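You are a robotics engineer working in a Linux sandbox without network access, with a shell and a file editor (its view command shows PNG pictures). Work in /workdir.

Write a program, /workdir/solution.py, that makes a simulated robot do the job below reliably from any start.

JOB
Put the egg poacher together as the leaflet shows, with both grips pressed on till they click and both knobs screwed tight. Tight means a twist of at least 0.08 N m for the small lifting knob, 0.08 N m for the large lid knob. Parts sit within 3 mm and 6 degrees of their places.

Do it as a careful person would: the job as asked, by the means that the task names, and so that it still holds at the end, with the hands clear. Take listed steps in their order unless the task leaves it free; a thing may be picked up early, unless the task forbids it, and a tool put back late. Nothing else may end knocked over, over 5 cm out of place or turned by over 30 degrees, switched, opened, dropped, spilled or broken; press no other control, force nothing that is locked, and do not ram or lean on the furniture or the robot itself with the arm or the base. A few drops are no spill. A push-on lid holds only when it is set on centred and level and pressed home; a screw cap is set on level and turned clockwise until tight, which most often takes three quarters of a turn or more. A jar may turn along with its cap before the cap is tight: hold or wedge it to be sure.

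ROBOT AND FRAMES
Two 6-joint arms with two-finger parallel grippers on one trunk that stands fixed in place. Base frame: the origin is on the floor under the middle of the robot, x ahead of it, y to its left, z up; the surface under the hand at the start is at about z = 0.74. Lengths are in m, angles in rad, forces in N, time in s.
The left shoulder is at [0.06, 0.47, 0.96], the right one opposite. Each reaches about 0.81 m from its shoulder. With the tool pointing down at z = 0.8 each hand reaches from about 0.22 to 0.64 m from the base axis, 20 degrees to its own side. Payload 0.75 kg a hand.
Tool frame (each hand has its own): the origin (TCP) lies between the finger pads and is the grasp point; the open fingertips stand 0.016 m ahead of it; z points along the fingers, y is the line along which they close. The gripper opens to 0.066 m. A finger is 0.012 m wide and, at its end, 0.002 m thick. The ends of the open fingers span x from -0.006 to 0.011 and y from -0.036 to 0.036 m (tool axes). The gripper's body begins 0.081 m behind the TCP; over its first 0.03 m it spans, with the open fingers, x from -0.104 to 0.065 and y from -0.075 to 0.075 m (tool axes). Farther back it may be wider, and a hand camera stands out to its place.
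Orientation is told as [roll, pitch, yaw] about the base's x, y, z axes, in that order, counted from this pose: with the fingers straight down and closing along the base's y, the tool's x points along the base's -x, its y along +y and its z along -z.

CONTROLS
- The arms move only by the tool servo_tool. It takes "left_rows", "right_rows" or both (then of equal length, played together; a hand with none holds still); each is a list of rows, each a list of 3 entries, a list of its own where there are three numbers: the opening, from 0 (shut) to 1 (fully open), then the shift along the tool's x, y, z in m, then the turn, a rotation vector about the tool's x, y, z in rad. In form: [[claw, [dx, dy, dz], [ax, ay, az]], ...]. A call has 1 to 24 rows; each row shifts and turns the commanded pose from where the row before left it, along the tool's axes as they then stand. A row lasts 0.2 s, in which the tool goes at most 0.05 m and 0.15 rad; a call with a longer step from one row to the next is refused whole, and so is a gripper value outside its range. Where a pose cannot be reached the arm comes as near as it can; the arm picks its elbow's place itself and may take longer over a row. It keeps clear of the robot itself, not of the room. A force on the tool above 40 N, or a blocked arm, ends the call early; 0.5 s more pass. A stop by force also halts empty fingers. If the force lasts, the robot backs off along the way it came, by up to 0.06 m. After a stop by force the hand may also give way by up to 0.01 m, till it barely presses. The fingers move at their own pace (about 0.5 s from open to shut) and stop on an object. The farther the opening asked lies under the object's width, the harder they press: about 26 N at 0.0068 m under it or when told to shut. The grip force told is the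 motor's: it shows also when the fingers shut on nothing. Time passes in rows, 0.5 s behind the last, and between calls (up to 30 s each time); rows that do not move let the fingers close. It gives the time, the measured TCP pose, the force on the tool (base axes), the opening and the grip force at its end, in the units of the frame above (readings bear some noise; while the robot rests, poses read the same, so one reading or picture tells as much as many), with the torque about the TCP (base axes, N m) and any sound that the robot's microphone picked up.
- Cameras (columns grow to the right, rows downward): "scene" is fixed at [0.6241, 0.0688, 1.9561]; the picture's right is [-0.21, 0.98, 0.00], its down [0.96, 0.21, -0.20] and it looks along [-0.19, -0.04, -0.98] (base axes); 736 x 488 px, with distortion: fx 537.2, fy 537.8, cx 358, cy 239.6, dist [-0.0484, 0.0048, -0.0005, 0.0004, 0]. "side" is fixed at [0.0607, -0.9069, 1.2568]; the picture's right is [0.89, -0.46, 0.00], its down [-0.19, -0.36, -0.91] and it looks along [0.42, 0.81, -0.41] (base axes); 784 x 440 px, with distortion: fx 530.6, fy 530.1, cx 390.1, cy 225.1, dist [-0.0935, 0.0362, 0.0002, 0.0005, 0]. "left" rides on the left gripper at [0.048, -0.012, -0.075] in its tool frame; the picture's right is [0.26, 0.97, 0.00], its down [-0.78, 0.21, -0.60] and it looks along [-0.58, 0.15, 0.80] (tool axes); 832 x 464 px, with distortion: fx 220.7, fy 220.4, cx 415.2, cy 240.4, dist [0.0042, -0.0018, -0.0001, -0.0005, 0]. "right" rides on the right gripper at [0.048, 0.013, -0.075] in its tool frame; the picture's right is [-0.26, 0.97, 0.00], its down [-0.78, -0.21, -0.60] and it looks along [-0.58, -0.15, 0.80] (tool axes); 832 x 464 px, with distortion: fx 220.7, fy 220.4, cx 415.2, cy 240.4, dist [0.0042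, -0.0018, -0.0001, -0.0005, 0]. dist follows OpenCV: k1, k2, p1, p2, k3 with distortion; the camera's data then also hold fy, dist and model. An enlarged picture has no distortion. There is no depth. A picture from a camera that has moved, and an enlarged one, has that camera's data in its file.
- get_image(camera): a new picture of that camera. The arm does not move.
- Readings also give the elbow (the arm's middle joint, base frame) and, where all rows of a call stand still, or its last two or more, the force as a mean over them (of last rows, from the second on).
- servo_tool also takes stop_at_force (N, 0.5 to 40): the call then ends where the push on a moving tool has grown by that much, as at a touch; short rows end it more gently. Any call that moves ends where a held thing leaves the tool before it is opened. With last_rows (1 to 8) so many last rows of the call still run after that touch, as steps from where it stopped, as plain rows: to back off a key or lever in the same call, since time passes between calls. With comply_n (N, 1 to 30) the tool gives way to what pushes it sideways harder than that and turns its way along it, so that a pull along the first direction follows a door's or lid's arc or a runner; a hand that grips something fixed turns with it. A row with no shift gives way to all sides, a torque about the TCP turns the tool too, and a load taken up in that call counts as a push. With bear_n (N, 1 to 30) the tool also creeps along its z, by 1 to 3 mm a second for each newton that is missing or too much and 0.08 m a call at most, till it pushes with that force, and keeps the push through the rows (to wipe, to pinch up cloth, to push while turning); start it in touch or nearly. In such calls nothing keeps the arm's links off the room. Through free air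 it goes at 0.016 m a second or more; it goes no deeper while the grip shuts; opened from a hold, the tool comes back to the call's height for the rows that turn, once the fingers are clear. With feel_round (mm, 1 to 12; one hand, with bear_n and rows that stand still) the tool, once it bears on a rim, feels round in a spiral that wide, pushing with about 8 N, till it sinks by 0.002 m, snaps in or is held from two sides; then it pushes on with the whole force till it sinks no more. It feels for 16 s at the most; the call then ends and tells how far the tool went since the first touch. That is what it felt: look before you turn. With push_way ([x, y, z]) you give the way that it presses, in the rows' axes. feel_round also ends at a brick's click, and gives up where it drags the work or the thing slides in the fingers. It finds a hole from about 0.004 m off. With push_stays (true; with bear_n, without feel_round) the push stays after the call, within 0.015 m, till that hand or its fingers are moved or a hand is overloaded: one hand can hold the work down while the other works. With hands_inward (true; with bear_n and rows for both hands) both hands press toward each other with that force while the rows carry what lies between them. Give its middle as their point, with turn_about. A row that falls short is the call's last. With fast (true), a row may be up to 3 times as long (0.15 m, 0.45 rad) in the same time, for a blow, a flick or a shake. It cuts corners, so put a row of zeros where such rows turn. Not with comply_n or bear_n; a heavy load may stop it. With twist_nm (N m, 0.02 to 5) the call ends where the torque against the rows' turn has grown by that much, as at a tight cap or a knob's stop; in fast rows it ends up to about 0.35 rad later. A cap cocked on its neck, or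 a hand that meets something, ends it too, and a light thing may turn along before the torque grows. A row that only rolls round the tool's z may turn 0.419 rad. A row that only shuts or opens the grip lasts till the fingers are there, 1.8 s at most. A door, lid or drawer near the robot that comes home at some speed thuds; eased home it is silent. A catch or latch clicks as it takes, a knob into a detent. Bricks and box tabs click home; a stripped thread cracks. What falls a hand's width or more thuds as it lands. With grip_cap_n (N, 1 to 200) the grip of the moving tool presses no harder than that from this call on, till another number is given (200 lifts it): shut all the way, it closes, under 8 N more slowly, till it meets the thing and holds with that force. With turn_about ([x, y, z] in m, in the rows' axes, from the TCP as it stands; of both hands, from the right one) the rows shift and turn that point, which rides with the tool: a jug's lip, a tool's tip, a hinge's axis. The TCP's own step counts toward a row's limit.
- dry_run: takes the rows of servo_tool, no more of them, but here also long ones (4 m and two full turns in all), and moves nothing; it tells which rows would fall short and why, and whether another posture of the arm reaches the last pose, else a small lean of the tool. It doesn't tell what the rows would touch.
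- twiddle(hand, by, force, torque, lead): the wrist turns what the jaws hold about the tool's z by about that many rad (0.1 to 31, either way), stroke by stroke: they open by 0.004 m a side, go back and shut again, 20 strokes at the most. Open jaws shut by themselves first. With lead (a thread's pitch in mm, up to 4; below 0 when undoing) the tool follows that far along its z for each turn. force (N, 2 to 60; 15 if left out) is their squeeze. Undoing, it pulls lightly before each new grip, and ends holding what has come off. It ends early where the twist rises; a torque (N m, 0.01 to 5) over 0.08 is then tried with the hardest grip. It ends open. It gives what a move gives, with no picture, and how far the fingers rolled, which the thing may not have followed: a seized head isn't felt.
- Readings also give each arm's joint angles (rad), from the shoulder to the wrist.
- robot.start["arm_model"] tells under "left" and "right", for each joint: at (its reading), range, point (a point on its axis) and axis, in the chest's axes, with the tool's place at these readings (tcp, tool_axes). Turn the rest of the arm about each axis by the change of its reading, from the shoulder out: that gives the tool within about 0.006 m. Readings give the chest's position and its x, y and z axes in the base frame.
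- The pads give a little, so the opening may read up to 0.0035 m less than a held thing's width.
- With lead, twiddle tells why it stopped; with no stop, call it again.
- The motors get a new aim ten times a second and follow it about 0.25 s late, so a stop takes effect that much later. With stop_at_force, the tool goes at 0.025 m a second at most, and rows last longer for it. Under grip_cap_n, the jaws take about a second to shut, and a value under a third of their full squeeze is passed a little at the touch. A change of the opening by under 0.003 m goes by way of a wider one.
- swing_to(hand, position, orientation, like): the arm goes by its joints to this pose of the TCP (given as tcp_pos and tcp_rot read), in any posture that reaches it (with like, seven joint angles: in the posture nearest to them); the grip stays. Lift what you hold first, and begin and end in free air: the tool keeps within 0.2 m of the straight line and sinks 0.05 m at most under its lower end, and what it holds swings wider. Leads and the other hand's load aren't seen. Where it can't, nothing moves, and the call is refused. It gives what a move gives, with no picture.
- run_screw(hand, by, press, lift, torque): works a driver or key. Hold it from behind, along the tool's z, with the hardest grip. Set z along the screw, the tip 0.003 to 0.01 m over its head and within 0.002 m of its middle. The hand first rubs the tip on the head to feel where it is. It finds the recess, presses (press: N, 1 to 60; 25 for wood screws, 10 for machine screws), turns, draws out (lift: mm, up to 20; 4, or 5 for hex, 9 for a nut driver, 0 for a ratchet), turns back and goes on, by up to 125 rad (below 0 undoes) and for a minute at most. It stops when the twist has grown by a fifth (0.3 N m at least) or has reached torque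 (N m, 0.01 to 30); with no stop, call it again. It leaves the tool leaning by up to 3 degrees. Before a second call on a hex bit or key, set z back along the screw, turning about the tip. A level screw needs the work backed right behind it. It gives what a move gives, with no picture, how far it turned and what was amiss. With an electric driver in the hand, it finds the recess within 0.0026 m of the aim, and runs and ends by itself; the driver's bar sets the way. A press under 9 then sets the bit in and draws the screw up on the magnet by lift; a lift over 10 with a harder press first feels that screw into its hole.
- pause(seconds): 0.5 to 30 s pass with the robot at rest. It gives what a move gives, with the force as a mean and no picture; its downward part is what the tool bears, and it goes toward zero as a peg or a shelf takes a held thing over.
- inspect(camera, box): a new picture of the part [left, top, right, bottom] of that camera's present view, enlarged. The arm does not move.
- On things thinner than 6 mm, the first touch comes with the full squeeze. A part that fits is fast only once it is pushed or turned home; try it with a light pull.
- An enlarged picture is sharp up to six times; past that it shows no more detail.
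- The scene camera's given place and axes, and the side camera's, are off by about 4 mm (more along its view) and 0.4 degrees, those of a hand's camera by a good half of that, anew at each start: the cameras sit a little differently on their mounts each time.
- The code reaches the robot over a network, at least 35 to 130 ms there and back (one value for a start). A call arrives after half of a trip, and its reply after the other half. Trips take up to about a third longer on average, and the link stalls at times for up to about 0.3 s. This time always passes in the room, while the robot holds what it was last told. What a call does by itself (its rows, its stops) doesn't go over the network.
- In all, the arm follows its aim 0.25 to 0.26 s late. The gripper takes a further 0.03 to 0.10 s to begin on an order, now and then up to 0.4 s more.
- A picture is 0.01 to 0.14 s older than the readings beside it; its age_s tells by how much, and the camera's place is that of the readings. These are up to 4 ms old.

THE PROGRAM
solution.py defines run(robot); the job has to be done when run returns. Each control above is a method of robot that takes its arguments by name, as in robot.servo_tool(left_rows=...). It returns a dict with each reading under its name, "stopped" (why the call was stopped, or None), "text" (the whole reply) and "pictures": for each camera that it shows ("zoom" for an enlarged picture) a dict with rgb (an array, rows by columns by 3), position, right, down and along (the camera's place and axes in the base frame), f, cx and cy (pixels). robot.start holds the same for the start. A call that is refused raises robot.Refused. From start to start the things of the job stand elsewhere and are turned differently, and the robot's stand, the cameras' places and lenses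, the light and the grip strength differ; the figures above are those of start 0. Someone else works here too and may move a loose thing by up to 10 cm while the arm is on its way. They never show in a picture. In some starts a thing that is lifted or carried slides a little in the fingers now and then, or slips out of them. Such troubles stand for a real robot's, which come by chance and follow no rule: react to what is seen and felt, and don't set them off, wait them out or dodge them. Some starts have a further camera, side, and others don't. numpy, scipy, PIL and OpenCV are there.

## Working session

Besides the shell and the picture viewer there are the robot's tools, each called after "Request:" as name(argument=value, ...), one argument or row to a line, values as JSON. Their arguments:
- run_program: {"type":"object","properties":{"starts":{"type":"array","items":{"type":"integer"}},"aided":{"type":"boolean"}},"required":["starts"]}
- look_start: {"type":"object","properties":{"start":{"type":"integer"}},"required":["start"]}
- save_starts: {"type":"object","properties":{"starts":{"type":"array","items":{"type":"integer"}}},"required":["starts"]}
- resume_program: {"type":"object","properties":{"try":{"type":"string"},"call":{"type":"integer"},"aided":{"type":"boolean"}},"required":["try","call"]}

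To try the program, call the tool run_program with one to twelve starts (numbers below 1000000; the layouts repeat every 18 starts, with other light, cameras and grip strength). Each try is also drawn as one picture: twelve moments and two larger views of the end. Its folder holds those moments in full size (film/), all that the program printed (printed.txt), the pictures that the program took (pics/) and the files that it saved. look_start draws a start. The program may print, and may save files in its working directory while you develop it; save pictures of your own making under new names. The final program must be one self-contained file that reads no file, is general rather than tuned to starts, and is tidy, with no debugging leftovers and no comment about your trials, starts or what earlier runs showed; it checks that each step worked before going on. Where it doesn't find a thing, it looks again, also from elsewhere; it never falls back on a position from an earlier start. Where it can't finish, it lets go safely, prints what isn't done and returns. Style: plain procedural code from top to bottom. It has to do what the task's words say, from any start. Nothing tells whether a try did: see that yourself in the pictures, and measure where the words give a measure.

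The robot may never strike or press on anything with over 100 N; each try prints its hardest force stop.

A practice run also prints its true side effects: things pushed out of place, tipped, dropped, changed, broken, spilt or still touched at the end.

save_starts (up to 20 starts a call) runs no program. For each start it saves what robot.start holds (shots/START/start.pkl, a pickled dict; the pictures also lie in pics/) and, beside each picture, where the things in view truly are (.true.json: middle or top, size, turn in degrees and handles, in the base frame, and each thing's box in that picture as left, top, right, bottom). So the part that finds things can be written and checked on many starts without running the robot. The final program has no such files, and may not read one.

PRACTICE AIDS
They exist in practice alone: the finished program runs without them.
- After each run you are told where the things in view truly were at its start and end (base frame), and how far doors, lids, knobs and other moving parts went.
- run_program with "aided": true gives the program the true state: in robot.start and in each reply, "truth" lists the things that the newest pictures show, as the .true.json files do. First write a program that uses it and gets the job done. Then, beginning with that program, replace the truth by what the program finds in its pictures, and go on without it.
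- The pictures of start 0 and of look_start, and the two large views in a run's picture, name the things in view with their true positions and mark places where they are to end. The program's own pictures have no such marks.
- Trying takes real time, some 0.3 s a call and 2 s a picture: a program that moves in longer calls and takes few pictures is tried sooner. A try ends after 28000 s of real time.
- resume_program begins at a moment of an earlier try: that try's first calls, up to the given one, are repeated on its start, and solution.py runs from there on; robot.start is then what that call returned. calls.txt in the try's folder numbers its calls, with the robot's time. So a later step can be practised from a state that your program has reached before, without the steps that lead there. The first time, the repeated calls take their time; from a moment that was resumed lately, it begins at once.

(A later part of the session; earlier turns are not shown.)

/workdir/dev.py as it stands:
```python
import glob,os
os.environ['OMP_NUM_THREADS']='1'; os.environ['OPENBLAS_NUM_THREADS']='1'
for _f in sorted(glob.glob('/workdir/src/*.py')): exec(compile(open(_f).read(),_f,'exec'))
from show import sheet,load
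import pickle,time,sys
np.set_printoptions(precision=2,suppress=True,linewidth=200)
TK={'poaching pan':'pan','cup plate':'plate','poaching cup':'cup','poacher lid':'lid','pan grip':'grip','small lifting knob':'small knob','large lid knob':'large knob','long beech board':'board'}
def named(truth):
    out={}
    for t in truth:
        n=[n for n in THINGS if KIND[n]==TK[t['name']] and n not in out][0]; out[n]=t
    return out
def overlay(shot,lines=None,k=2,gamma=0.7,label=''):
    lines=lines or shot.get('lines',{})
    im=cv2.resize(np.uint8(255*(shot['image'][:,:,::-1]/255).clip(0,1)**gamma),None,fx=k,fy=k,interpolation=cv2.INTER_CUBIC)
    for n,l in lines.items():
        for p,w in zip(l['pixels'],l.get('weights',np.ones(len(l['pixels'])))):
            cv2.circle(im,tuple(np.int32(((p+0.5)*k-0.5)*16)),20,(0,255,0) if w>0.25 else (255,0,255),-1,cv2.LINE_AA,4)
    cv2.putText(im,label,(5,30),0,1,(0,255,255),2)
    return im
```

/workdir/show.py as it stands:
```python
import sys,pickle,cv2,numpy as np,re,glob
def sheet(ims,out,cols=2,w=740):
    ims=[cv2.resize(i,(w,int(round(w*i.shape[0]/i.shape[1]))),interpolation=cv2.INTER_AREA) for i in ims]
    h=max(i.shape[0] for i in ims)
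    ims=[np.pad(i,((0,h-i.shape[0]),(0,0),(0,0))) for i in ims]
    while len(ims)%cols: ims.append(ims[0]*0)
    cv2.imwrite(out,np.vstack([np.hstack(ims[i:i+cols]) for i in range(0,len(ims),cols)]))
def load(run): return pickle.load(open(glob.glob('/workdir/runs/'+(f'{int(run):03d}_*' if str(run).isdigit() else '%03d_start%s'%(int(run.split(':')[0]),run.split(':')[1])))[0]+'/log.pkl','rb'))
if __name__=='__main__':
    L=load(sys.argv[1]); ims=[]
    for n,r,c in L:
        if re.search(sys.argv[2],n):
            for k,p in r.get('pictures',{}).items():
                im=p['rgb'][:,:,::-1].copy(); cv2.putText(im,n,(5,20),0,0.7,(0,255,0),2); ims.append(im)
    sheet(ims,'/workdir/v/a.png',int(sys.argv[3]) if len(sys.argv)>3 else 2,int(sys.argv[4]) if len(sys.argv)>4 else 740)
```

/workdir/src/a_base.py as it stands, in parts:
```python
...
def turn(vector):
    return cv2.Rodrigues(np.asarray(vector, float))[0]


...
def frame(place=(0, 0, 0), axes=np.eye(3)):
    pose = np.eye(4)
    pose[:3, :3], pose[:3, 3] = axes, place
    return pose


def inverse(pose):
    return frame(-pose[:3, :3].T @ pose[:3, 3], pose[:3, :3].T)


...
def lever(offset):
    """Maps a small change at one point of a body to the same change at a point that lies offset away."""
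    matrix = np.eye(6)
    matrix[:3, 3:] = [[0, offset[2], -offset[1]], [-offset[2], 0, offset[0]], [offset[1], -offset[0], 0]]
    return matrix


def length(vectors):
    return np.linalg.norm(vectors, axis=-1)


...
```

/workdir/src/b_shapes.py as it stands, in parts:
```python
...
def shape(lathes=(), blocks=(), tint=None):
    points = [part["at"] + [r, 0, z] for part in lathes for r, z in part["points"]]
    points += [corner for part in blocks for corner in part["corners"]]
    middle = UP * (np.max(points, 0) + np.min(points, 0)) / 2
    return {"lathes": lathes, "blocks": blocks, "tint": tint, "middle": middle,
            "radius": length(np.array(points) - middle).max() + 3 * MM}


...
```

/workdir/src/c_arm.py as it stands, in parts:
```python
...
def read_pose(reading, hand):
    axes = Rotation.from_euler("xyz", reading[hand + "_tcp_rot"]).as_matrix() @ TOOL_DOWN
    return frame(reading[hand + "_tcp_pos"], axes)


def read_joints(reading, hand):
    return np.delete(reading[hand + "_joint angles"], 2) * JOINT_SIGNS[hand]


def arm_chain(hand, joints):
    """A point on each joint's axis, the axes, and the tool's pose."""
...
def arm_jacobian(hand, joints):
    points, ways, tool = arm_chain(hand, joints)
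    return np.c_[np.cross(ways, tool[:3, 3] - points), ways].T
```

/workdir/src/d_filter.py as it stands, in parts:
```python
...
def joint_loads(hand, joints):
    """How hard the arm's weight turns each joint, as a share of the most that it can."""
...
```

View /workdir/v/a.png

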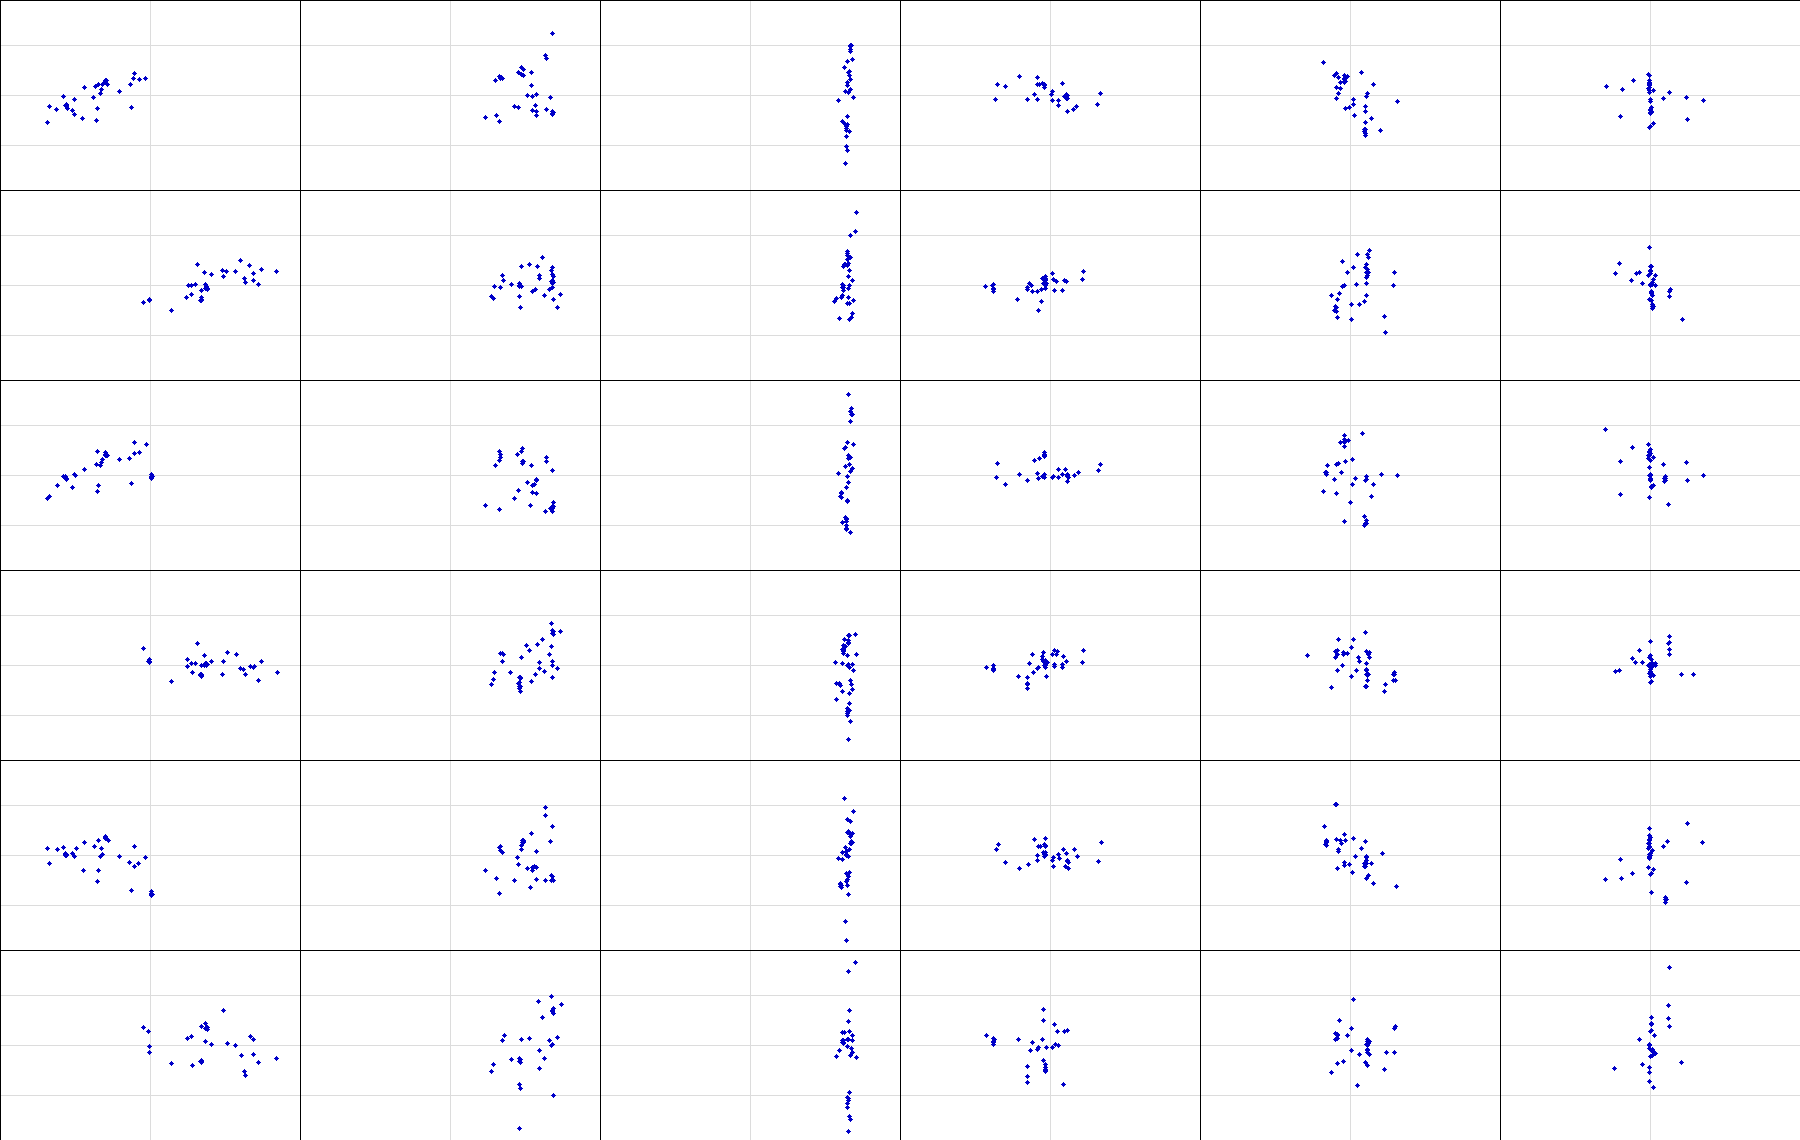

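```bash
cd /workdir; cat > t4.py <<'E'
from dev import *
from scipy.linalg import block_diag
V,X,PR,DD,C=pickle.load(open('ba.pkl','rb'))
U=np.repeat([MM,DEG],3); sets=[]
for run in('4:5','4:6','4:0'):
  L=load(run); prev={}; hist={h:[] for h in HANDS}; cmd={}
  for n,r,c in L:
      if 'cam' not in r:
          for h in HANDS: hist[h].append(read_joints(r,h))
      elif r['cam'] in HANDS: prev[n]=hist[r['cam']][-2]; cmd[n]=frame(*c[r['cam']])
  del L
  for h in HANDS:
    A=[]
    for v in V:
        if v[0]==run and v[2]==h:
            q=read_joints(v[5],h); T=X[v[3]]@inverse(X[run,h]); Tr=read_pose(v[5],h); sd=np.sqrt(np.diag(C[v[3]]))
            if sd[:3].max()<0.6*MM and sd[3:].max()<0.15*DEG:
                Lv=lever(T[:3,3]-X[v[3]][:3,3]); A.append((q,T,Tr,Lv@C[v[3]]@Lv.T,q-prev[v[1]],cmd[v[1]]))
    dq=np.mean([np.linalg.solve(arm_jacobian(h,a[0]),gap(a[2],a[1])) for a in A],0); F=[];Y=[];Cs=[]
    for q,T,Tr,c,mv,cm in A:
        pts,ways,tool=arm_chain(h,q+dq); T0=tool@inverse(arm_chain(h,q)[2])@Tr; J=arm_jacobian(h,q+dq)*DEG; f={}
        f['off']=J; Rt=np.kron(np.eye(2),T0[:3,:3])*U; f['toolt']=Rt[:,:3]; f['toolr']=Rt[:,3:]
        B=lever(T0[:3,3]-SHOULDER[h])*U; f['baset']=B[:,:3]; f['baser']=B[:,3:]
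        ld=joint_loads(h,q); R=np.eye(3); lt=[];lr=[]
        for j in range(5):
            R=R@turn(JOINT_AXES[j]*q[j]); M=lever(T0[:3,3]-pts[j+1])@np.kron(np.eye(2),R)*U; lt.append(M[:,:3]); lr.append(M[:,3:])
        f['linkt']=np.hstack(lt); f['linkr']=np.hstack(lr); lag=np.linalg.solve(J,gap(Tr,cm))
        for nm,s in(('A',slice(0,3)),('W',slice(3,6))):
            f['load'+nm]=(J*ld)[:,s]; f['sgn'+nm]=(J*np.tanh(ld*10))[:,s]; f['gain'+nm]=(J*q)[:,s]; f['dir'+nm]=(J*np.tanh(mv/0.02))[:,s]; f['lag'+nm]=(J*lag)[:,s]
            for k in(1,2,3,4): f['sin%d'%k+nm]=np.c_[(J*np.sin(k*q))[:,s],(J*np.cos(k*q))[:,s]]
        F.append({k:x/U[:,None] for k,x in f.items()}); Y.append(gap(T0,T)/U); Cs.append(c/np.outer(U,U)+np.diag([.1]*3+[.03]*3)**2)
    print(run,h,'fk-read',np.mean([gap(a[2],arm_chain(h,a[0])[2])/U for a in A],0),np.std([gap(a[2],arm_chain(h,a[0])[2])/U for a in A],0))
    sets.append(({k:np.vstack([f[k] for f in F]) for k in F[0]},np.concatenate(Y),np.linalg.inv(block_diag(*Cs))))
def fit(keys,show=()):
    var={k:1. for k in keys}
    for it in range(150):
        acc={k:[0,0] for k in keys}; res=[]; ms=[]
        for F,Y,W in sets:
            A=np.hstack([F[k] for k in keys]); g=np.concatenate([[k]*F[k].shape[1] for k in keys]); p=np.array([var[k] for k in g])
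            S=np.linalg.inv(A.T@W@A+np.diag(1/p)); m=S@A.T@W@Y; res.append((Y-A@m).reshape(-1,6)); ms.append({k:m[g==k] for k in keys})
            for k in keys: acc[k][0]+=np.sum(m[g==k]**2); acc[k][1]+=np.sum(1-np.diag(S)[g==k]/var[k])
        var={k:max(a/max(b,1e-9),1e-6) for k,(a,b) in acc.items()}; var['off']=9
    print({k:round(float(v**.5),2) for k,v in var.items()},'rms',np.vstack(res).std(0))
    for k in show: print(k); print(np.array([m[k] for m in ms]))
fit(['off','toolt','toolr']); fit(['off','toolt','toolr','baset','baser']); fit(['off','toolt','toolr','baset','baser','loadA','loadW']); fit(list(sets[0][0]),['toolt','baset','loadA','dirA'])
E
python3 t4.py
```

```text
4:5 left fk-read [ 0.05 -0.05  0.07  0.03 -0.   -0.05] [0.3  0.33 0.31 0.06 0.09 0.05]
4:5 right fk-read [ 0.02 -0.03  0.02 -0.04  0.03  0.04] [0.26 0.22 0.38 0.06 0.08 0.06]
4:6 left fk-read [ 0.08 -0.06  0.02  0.01  0.01 -0.05] [0.21 0.21 0.27 0.06 0.06 0.06]
4:6 right fk-read [ 0.04 -0.02  0.01 -0.03  0.01  0.05] [0.22 0.27 0.34 0.06 0.09 0.05]
4:0 left fk-read [ 0.01 -0.01  0.1   0.02 -0.   -0.05] [0.23 0.28 0.35 0.05 0.06 0.06]
4:0 right fk-read [-0.04  0.01  0.03  0.    0.01  0.05] [0.26 0.27 0.35 0.06 0.09 0.05]
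{'off': 3.0, 'toolt': 2.45, 'toolr': 0.11} rms [1.02 0.86 0.67 0.16 0.19 0.13]
{'off': 3.0, 'toolt': 2.14, 'toolr': 0.09, 'baset': 2.57, 'baser': 0.2} rms [0.57 0.37 0.35 0.13 0.13 0.12]
{'off': 3.0, 'toolt': 2.28, 'toolr': 0.1, 'baset': 2.49, 'baser': 0.2, 'loadA': 0.14, 'loadW': 0.11} rms [0.56 0.37 0.34 0.12 0.13 0.12]
{'off': 3.0, 'toolt': 2.38, 'toolr': 0.11, 'baset': 2.59, 'baser': 0.22, 'linkt': 0.41, 'linkr': 0.06, 'loadA': 0.34, 'sgnA': 0.0, 'gainA': 0.0, 'dirA': 0.0, 'lagA': 0.01, 'sin1A': 0.01, 'sin2A': 0.02, 'sin3A': 0.0, 'sin4A': 0.01, 'loadW': 0.39, 'sgnW': 0.1, 'gainW': 0.0, 'dirW': 0.01, 'lagW': 0.03, 'sin1W': 0.01, 'sin2W': 0.04, 'sin3W': 0.0, 'sin4W': 0.0} rms [0.53 0.37 0.29 0.12 0.12 0.1 ]
toolt
[[ 2.24  0.08 -3.62]
 [ 1.86  0.24 -3.6 ]
 [ 2.02  0.31 -3.17]
 [ 2.    0.11 -3.23]
 [ 2.    0.23 -2.81]
 [ 2.13  0.09 -4.43]]
baset
[[-1.14 -0.09 -0.22]
 [-5.24 -0.49 -0.72]
 [-6.25 -1.09 -0.95]
 [ 0.21  1.36  0.75]
 [ 5.23 -1.32 -0.13]
 [ 1.98  2.98 -0.5 ]]
loadA
[[ 0.    0.15 -0.68]
 [ 0.    0.24 -0.07]
 [ 0.    0.09 -0.33]
 [ 0.    0.03 -0.18]
 [ 0.   -0.09  0.27]
 [ 0.   -0.01 -0.53]]
dirA
[[ 0. -0.  0.]
 [ 0. -0.  0.]
 [ 0.  0. -0.]
 [-0. -0.  0.]
 [ 0. -0.  0.]
 [ 0. -0.  0.]]
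```

```bash
cd /workdir; sed -i 's/^fit(\[.off.,.toolt.,.toolr.\]);.*/fit(["off","toolt","toolr","baset","baser","loadA","loadW"]); fit(list(sets[0][0]))/; s/^    print(run,h,.fk-read.*//; s/np.vstack(res).std(0))/np.vstack(res).std(0),1.48*np.median(np.abs(np.vstack(res)),0))/' t4.py
sed 's/Tr=read_pose(v\[5\],h)/Tr=arm_chain(h,q)[2]/' t4.py > t4b.py; sed 's/Tr=read_pose(v\[5\],h)/Tr=camera_pose(v[4])@inverse(PR[run,h][0])/' t4.py > t4c.py; python3 t4.py & python3 t4b.py > b.txt; wait; cat b.txt; python3 t4c.py
```

```text
{'off': 3.0, 'toolt': 2.28, 'toolr': 0.1, 'baset': 2.49, 'baser': 0.2, 'loadA': 0.14, 'loadW': 0.11} rms [0.56 0.37 0.34 0.12 0.13 0.12] [0.26 0.34 0.28 0.08 0.09 0.05]
{'off': 3.0, 'toolt': 2.38, 'toolr': 0.11, 'baset': 2.59, 'baser': 0.22, 'linkt': 0.41, 'linkr': 0.06, 'loadA': 0.34, 'sgnA': 0.0, 'gainA': 0.0, 'dirA': 0.0, 'lagA': 0.01, 'sin1A': 0.01, 'sin2A': 0.02, 'sin3A': 0.0, 'sin4A': 0.01, 'loadW': 0.39, 'sgnW': 0.1, 'gainW': 0.0, 'dirW': 0.01, 'lagW': 0.03, 'sin1W': 0.01, 'sin2W': 0.04, 'sin3W': 0.0, 'sin4W': 0.0} rms [0.53 0.37 0.29 0.12 0.12 0.1 ] [0.26 0.31 0.26 0.08 0.09 0.05]
{'off': 3.0, 'toolt': 2.16, 'toolr': 0.11, 'baset': 2.58, 'baser': 0.22, 'loadA': 0.31, 'loadW': 0.14} rms [0.57 0.44 0.45 0.12 0.14 0.13] [0.31 0.39 0.45 0.08 0.12 0.06]
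{'off': 3.0, 'toolt': 2.05, 'toolr': 0.11, 'baset': 2.86, 'baser': 0.21, 'linkt': 0.88, 'linkr': 0.11, 'loadA': 0.7, 'sgnA': 0.0, 'gainA': 0.09, 'dirA': 0.02, 'lagA': 0.05, 'sin1A': 0.17, 'sin2A': 0.0, 'sin3A': 0.0, 'sin4A': 0.03, 'loadW': 0.48, 'sgnW': 0.1, 'gainW': 0.0, 'dirW': 0.02, 'lagW': 0.08, 'sin1W': 0.0, 'sin2W': 0.05, 'sin3W': 0.03, 'sin4W': 0.02} rms [0.54 0.41 0.35 0.11 0.12 0.1 ] [0.31 0.37 0.34 0.08 0.1  0.05]
{'off': 3.0, 'toolt': 2.14, 'toolr': 0.1, 'baset': 2.62, 'baser': 0.21, 'loadA': 0.18, 'loadW': 0.09} rms [0.58 0.38 0.31 0.12 0.12 0.11] [0.29 0.28 0.24 0.07 0.09 0.04]
{'off': 3.0, 'toolt': 2.27, 'toolr': 0.1, 'baset': 2.69, 'baser': 0.23, 'linkt': 0.4, 'linkr': 0.05, 'loadA': 0.21, 'sgnA': 0.0, 'gainA': 0.0, 'dirA': 0.0, 'lagA': 0.01, 'sin1A': 0.0, 'sin2A': 0.0, 'sin3A': 0.0, 'sin4A': 0.01, 'loadW': 0.16, 'sgnW': 0.04, 'gainW': 0.0, 'dirW': 0.01, 'lagW': 0.0, 'sin1W': 0.0, 'sin2W': 0.03, 'sin3W': 0.01, 'sin4W': 0.01} rms [0.55 0.37 0.26 0.11 0.12 0.1 ] [0.31 0.27 0.23 0.06 0.08 0.03]
```

```bash
cd /workdir
cat > t5.py <<'E'
from dev import *
for run in('4:5','4:6','4:0'):
  L=load(run)
  for h in HANDS:
    A=[];prev=None
    for n,r,c in L:
        if 'cam' in r: continue
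        q=read_joints(r,h)
        if prev is not None and length(q-prev)>0.02:
            J=arm_jacobian(h,q); A.append((np.linalg.solve(J,gap(read_pose(r,h),frame(*c[h])))/DEG,q-prev,joint_loads(h,q),J.T@np.r_[r[h+'_force'],r[h+'_ft_torque']]))
        prev=q
    lag,mv,ld,tau=map(np.array,zip(*A)); out=[]
    for j in range(6):
        k=np.abs(mv[:,j])>0.03; M=np.c_[np.sign(mv[k,j]),ld[k,j],np.ones(k.sum())]; x=np.linalg.lstsq(M,lag[k,j],rcond=None)[0]
        M2=np.c_[lag[:,j]*DEG,ld[:,j],np.ones(len(lag))]; y=np.linalg.lstsq(M2,tau[:,j],rcond=None)[0]
        out.append([*x,np.std(lag[k,j]-M@x),*y,np.std(tau[:,j]-M2@y)])
    if run!='4:0' or h=='left': print(run,h,'fric,load,const,res | kp,load,const,res'); print(np.array(out))
  del L
V,X,PR,DD,C=pickle.load(open('ba.pkl','rb'))
for run in('4:5','4:6','4:0'):
  for h in HANDS:
    g=np.array([gap(read_pose(v[5],h),X[v[3]]@inverse(X[run,h])@frame([-.002,0,.0034]))[:3] for v in V if v[0]==run and v[2]==h])/MM; print(g.mean(0),g.std(0))
E
python3 t5.py
```

```text
4:5 left fric,load,const,res | kp,load,const,res
[[   0.11    0.      0.07    0.2   -20.48    0.     -0.      0.28]
 [   0.58   -2.08    0.96    0.27   26.08    0.99   -0.17    0.31]
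 [   0.38    1.36   -0.87    0.4  -122.23   -2.28    2.62    1.1 ]
 [   0.13   -0.2     0.1     0.22   -5.77    0.1     0.02    0.12]
 [   0.09   -0.13   -0.37    0.25   -3.56   -0.62    0.13    1.06]
 [   0.32   -0.15   -0.02    0.25   -4.88   -0.01   -0.01    0.03]]
4:5 right fric,load,const,res | kp,load,const,res
[[   0.18    0.      0.28    0.28   -7.79    0.      0.04    0.32]
 [   0.58   -1.49    0.86    0.45   13.62    0.76   -0.21    0.27]
 [   0.38    0.51   -0.82    0.35 -102.73    2.52   -2.59    0.92]
 [   0.22    1.04   -0.83    0.4    -2.04    0.19   -0.02    0.11]
 [   0.11   -0.08    0.19    0.3     6.79   -0.09    0.11    0.93]
 [   0.41    1.25    0.53    0.38   -3.77    0.07    0.04    0.04]]
4:6 left fric,load,const,res | kp,load,const,res
[[   0.16    0.     -0.01    0.22   -8.44    0.     -0.04    0.28]
 [   0.63   -2.1     1.11    0.27   24.71    0.9    -0.2     0.33]
 [   0.42    5.34   -4.21    0.47 -113.08    5.1    -3.69    1.11]
 [   0.07    0.1     0.37    0.31   -5.15    0.17    0.02    0.12]
 [   0.06   -0.63   -0.28    0.33    8.8    -0.73    0.13    1.1 ]
 [   0.28   -0.43   -0.11    0.28   -3.78    0.03   -0.01    0.04]]
4:6 right fric,load,const,res | kp,load,const,res
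[[   0.15    0.      0.27    0.27  -13.09    0.      0.06    0.31]
 [   0.57   -1.46    1.      0.37   18.59    0.43   -0.09    0.32]
 [   0.43    0.02   -0.56    0.34 -122.16    0.26   -1.16    0.89]
 [   0.19    0.81   -0.69    0.45    0.73    0.09    0.01    0.12]
 [   0.07    0.08    0.23    0.26    7.96   -0.18    0.11    1.01]
 [   0.41    2.11    0.41    0.43   -3.45    0.19    0.02    0.04]]
4:0 left fric,load,const,res | kp,load,const,res
[[   0.22    0.     -0.03    0.17  -23.36    0.     -0.01    0.25]
 [   0.6    -1.62    0.78    0.24   16.28    0.56   -0.06    0.29]
 [   0.33    2.07   -1.76    0.28 -148.31    1.01   -0.93    0.86]
 [   0.07   -0.12    0.56    0.26   -2.47    0.12    0.03    0.12]
 [   0.06   -0.31   -0.07    0.21   57.32   -0.12    0.12    0.95]
 [   0.31   -0.33   -0.15    0.24   -5.44   -0.01   -0.02    0.04]]
[ 0.21 -0.56 -0.83] [0.5  0.63 0.44]
[-0.84  1.48  0.38] [1.02 2.15 1.33]
[ 0.03 -1.95  0.12] [0.63 1.73 1.14]
[ 0.29  0.36 -0.87] [0.86 0.93 0.8 ]
[ 1.31  1.88 -0.43] [1.09 1.41 1.05]
[ 0.03 -0.13 -0.59] [2.26 1.88 2.44]
```

```bash
cd /workdir; cat > t6.py <<'E'
from dev import *
L=load('4:6'); h='right'; prev=None;k=0
for n,r,c in L:
    if 'cam' in r: continue
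    q=read_joints(r,h)
    if prev is not None and length(q-prev)>0.02:
        J=arm_jacobian(h,q); g=gap(read_pose(r,h),frame(*c[h])); k+=1
        if k<22 or k>68: print(c[h][0],''.join('+' if x>0.02 else '-' if x<-0.02 else '0' for x in q-prev),g[:3]/MM,np.linalg.solve(J,g)/DEG,r[h+'_force'],r[h+'_ft_torque'],[x for x in r['text'].split('\n') if not x.startswith(('left','right','chest','time'))])
    prev=q
E
python3 t6.py
```

```text
[ 0.22 -0.22  1.05] +-+0-- [-1.1 -0.4 -1. ] [ 0.22  0.2  -0.   -0.12  0.36 -0.23] [2.1, 3.2, 0.6] [0.07, -0.01, -0.05] []
[ 0.1 -0.2  1.1] +--0++ [0.  3.4 5.1] [-0.2   0.24 -1.21  0.41  0.22 -0.22] [0.4, -0.6, -2.4] [0.07, 0.04, 0.05] []
[ 0.3  -0.25  1.05] -+00-+ [4.8 2.1 0.1] [-0.18  0.94 -1.03 -0.2   0.12  0.35] [-2.5, -1.4, -1.5] [-0.07, 0.03, 0.06] []
[ 0.41 -0.29  0.91] -++0-- [ 2.33 -1.85 -1.33] [-0.1   0.49 -0.43 -0.64  0.24 -0.03] [-1.4, 0.0, 0.1] [0.01, 0.05, -0.05] []
[ 0.43 -0.29  0.91] -+-0+- [ 4.33 -0.65  0.87] [-0.06  0.51 -0.94 -0.64  0.37  0.06] [-3.7, -2.4, 0.5] [-0.01, -0.06, -0.04] []
[ 0.41 -0.29  0.91] 0-+00+ [-1.37 -0.55  3.57] [ 0.4  -0.73  0.3  -0.84  0.1   0.85] [4.5, 2.2, -0.2] [-0.01, 0.02, 0.06] []
[ 0.39 -0.29  0.91] +-+0-+ [-0.87  0.15  2.87] [ 0.51 -0.4  -0.07 -0.9   0.4   1.07] [5.4, 2.7, 0.0] [-0.07, 0.01, 0.07] []
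[ 0.41 -0.29  0.91] 0+-0+- [ 4.43 -1.05  0.17] [-0.08  0.56 -0.85 -0.78  0.27  0.17] [-3.9, -1.4, -0.8] [0.0, -0.02, -0.04] []
[ 0.41 -0.27  0.91] ++-00- [ 2.33  1.35 -0.33] [ 0.33  0.64 -0.86 -0.72  0.48 -0.02] [-3.6, -2.9, 0.2] [0.04, -0.03, -0.05] []
[ 0.41 -0.29  0.91] -0+00+ [ 0.23 -3.05  2.87] [-0.05 -0.59  0.23 -0.79  0.09  0.66] [4.6, 1.7, -0.9] [-0.04, 0.05, 0.05] []
[ 0.41 -0.31  0.91] --+00+ [ 0.43 -3.95  2.77] [-0.21 -0.5   0.11 -0.76  0.29  0.44] [4.6, 2.0, -1.2] [-0.02, 0.05, 0.09] []
[ 0.41 -0.29  0.91] +0-00- [ 2.43  0.15 -0.03] [ 0.15  0.32 -0.46 -0.63  0.03 -0.02] [-4.8, -2.5, -0.9] [0.04, -0.06, -0.02] []
[ 0.33 -0.36  0.93] --++-- [ 0.14 -3.56  0.71] [-0.19 -0.32  0.17 -0.8   0.07 -0.13] [3.9, 2.4, -0.2] [-0.01, 0.04, -0.06] []
[ 0.38 -0.47  0.92] -+--0+ [ 4.37 -4.04  2.53] [-0.02  0.24 -0.86 -1.28  0.15  1.09] [-3.8, 0.4, -0.8] [-0.03, -0.03, 0.08] []
[ 0.5  -0.28  0.92] ++-++- [ 2.41  1.58 -0.45] [ 0.43  0.37 -0.69 -0.82 -0.09 -0.07] [-6.4, -1.8, -0.7] [-0.05, -0.06, -0.04] []
[ 0.46 -0.31  0.91] +-+--- [0.11 0.63 4.77] [ 0.48 -0.58 -0.08 -0.96  0.19  0.35] [3.7, 2.0, -0.5] [0.06, -0.04, -0.04] []
[ 0.53 -0.17  0.92] ++--++ [ 2.98  0.83 -1.01] [ 0.2   0.58 -0.74 -0.88 -0.    0.29] [-4.9, -5.0, -1.0] [0.05, -0.03, 0.08] []
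[ 0.32 -0.01  0.96] +0-++- [-0.24  1.75 -1.7 ] [ 0.08  0.44 -0.46  0.1   0.06 -0.55] [-3.5, -6.6, -2.0] [0.0, -0.05, -0.05] []
[ 0.4  -0.12  0.97] -00-++ [ 1.66 -2.76  3.98] [-0.18 -0.59  0.31 -0.44 -0.04  0.38] [1.4, 2.1, -0.4] [0.09, 0.02, 0.03] []
[ 0.43 -0.21  0.9 ] --++-- [ 1.66 -1.06  5.66] [-0.08 -0.57 -0.24 -0.38  0.34 -0.36] [5.3, 4.8, -0.2] [-0.03, 0.03, -0.02] []
[ 0.51 -0.2   0.95] -+-++- [ 3.13 -1.15 -0.42] [-0.06  0.32 -0.63 -0.54 -0.03 -0.21] [-7.2, -2.3, -0.6] [-0.03, -0.04, -0.06] []
[ 0.47 -0.04  0.96] ++---- [-1.23  4.32 -0.81] [ 0.47  0.3  -0.29 -0.34 -0.37 -0.17] [-3.7, -5.1, -1.7] [0.06, 0.04, -0.02] []
[ 0.32 -0.16  0.99] 0-++++ [-1.96 -0.73  2.86] [ 0.14 -0.41  0.    0.01  0.46  0.61] [3.2, 4.6, 1.4] [0.02, -0.06, 0.07] []
[ 0.42 -0.35  0.93] -++-+- [ 3.68 -0.05 -0.08] [ 0.13  0.83 -1.06 -0.74  0.62 -0.14] [-5.3, -1.8, 0.6] [0.05, -0.09, -0.1] []
[ 0.35 -0.3   1.02] +-++-+ [-1.7  1.8  2.1] [ 0.67 -0.13 -0.26 -0.44  0.44  0.56] [3.0, 1.8, 0.7] [-0.03, -0.05, 0.03] []
[ 0.35 -0.3   1.02] 00000- [-0.3  2.   1.4] [ 0.66  0.14 -0.43 -0.57  0.35  0.11] [0.2, 1.8, -0.9] [0.03, -0.05, -0.06] []
[ 0.3  -0.25  1.05] +--0++ [-0.3  4.5  6.6] [ 0.91  0.09 -1.37 -0.45  0.75  0.95] [0.4, 0.0, -2.9] [0.04, -0.08, 0.06] []
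[ 0.1 -0.2  1.1] +-0-+- [0.1 4.5 4.2] [-0.38  0.81 -1.54  0.67  0.56 -0.95] [-0.3, -2.5, -2.9] [0.05, 0.05, -0.03] []
```

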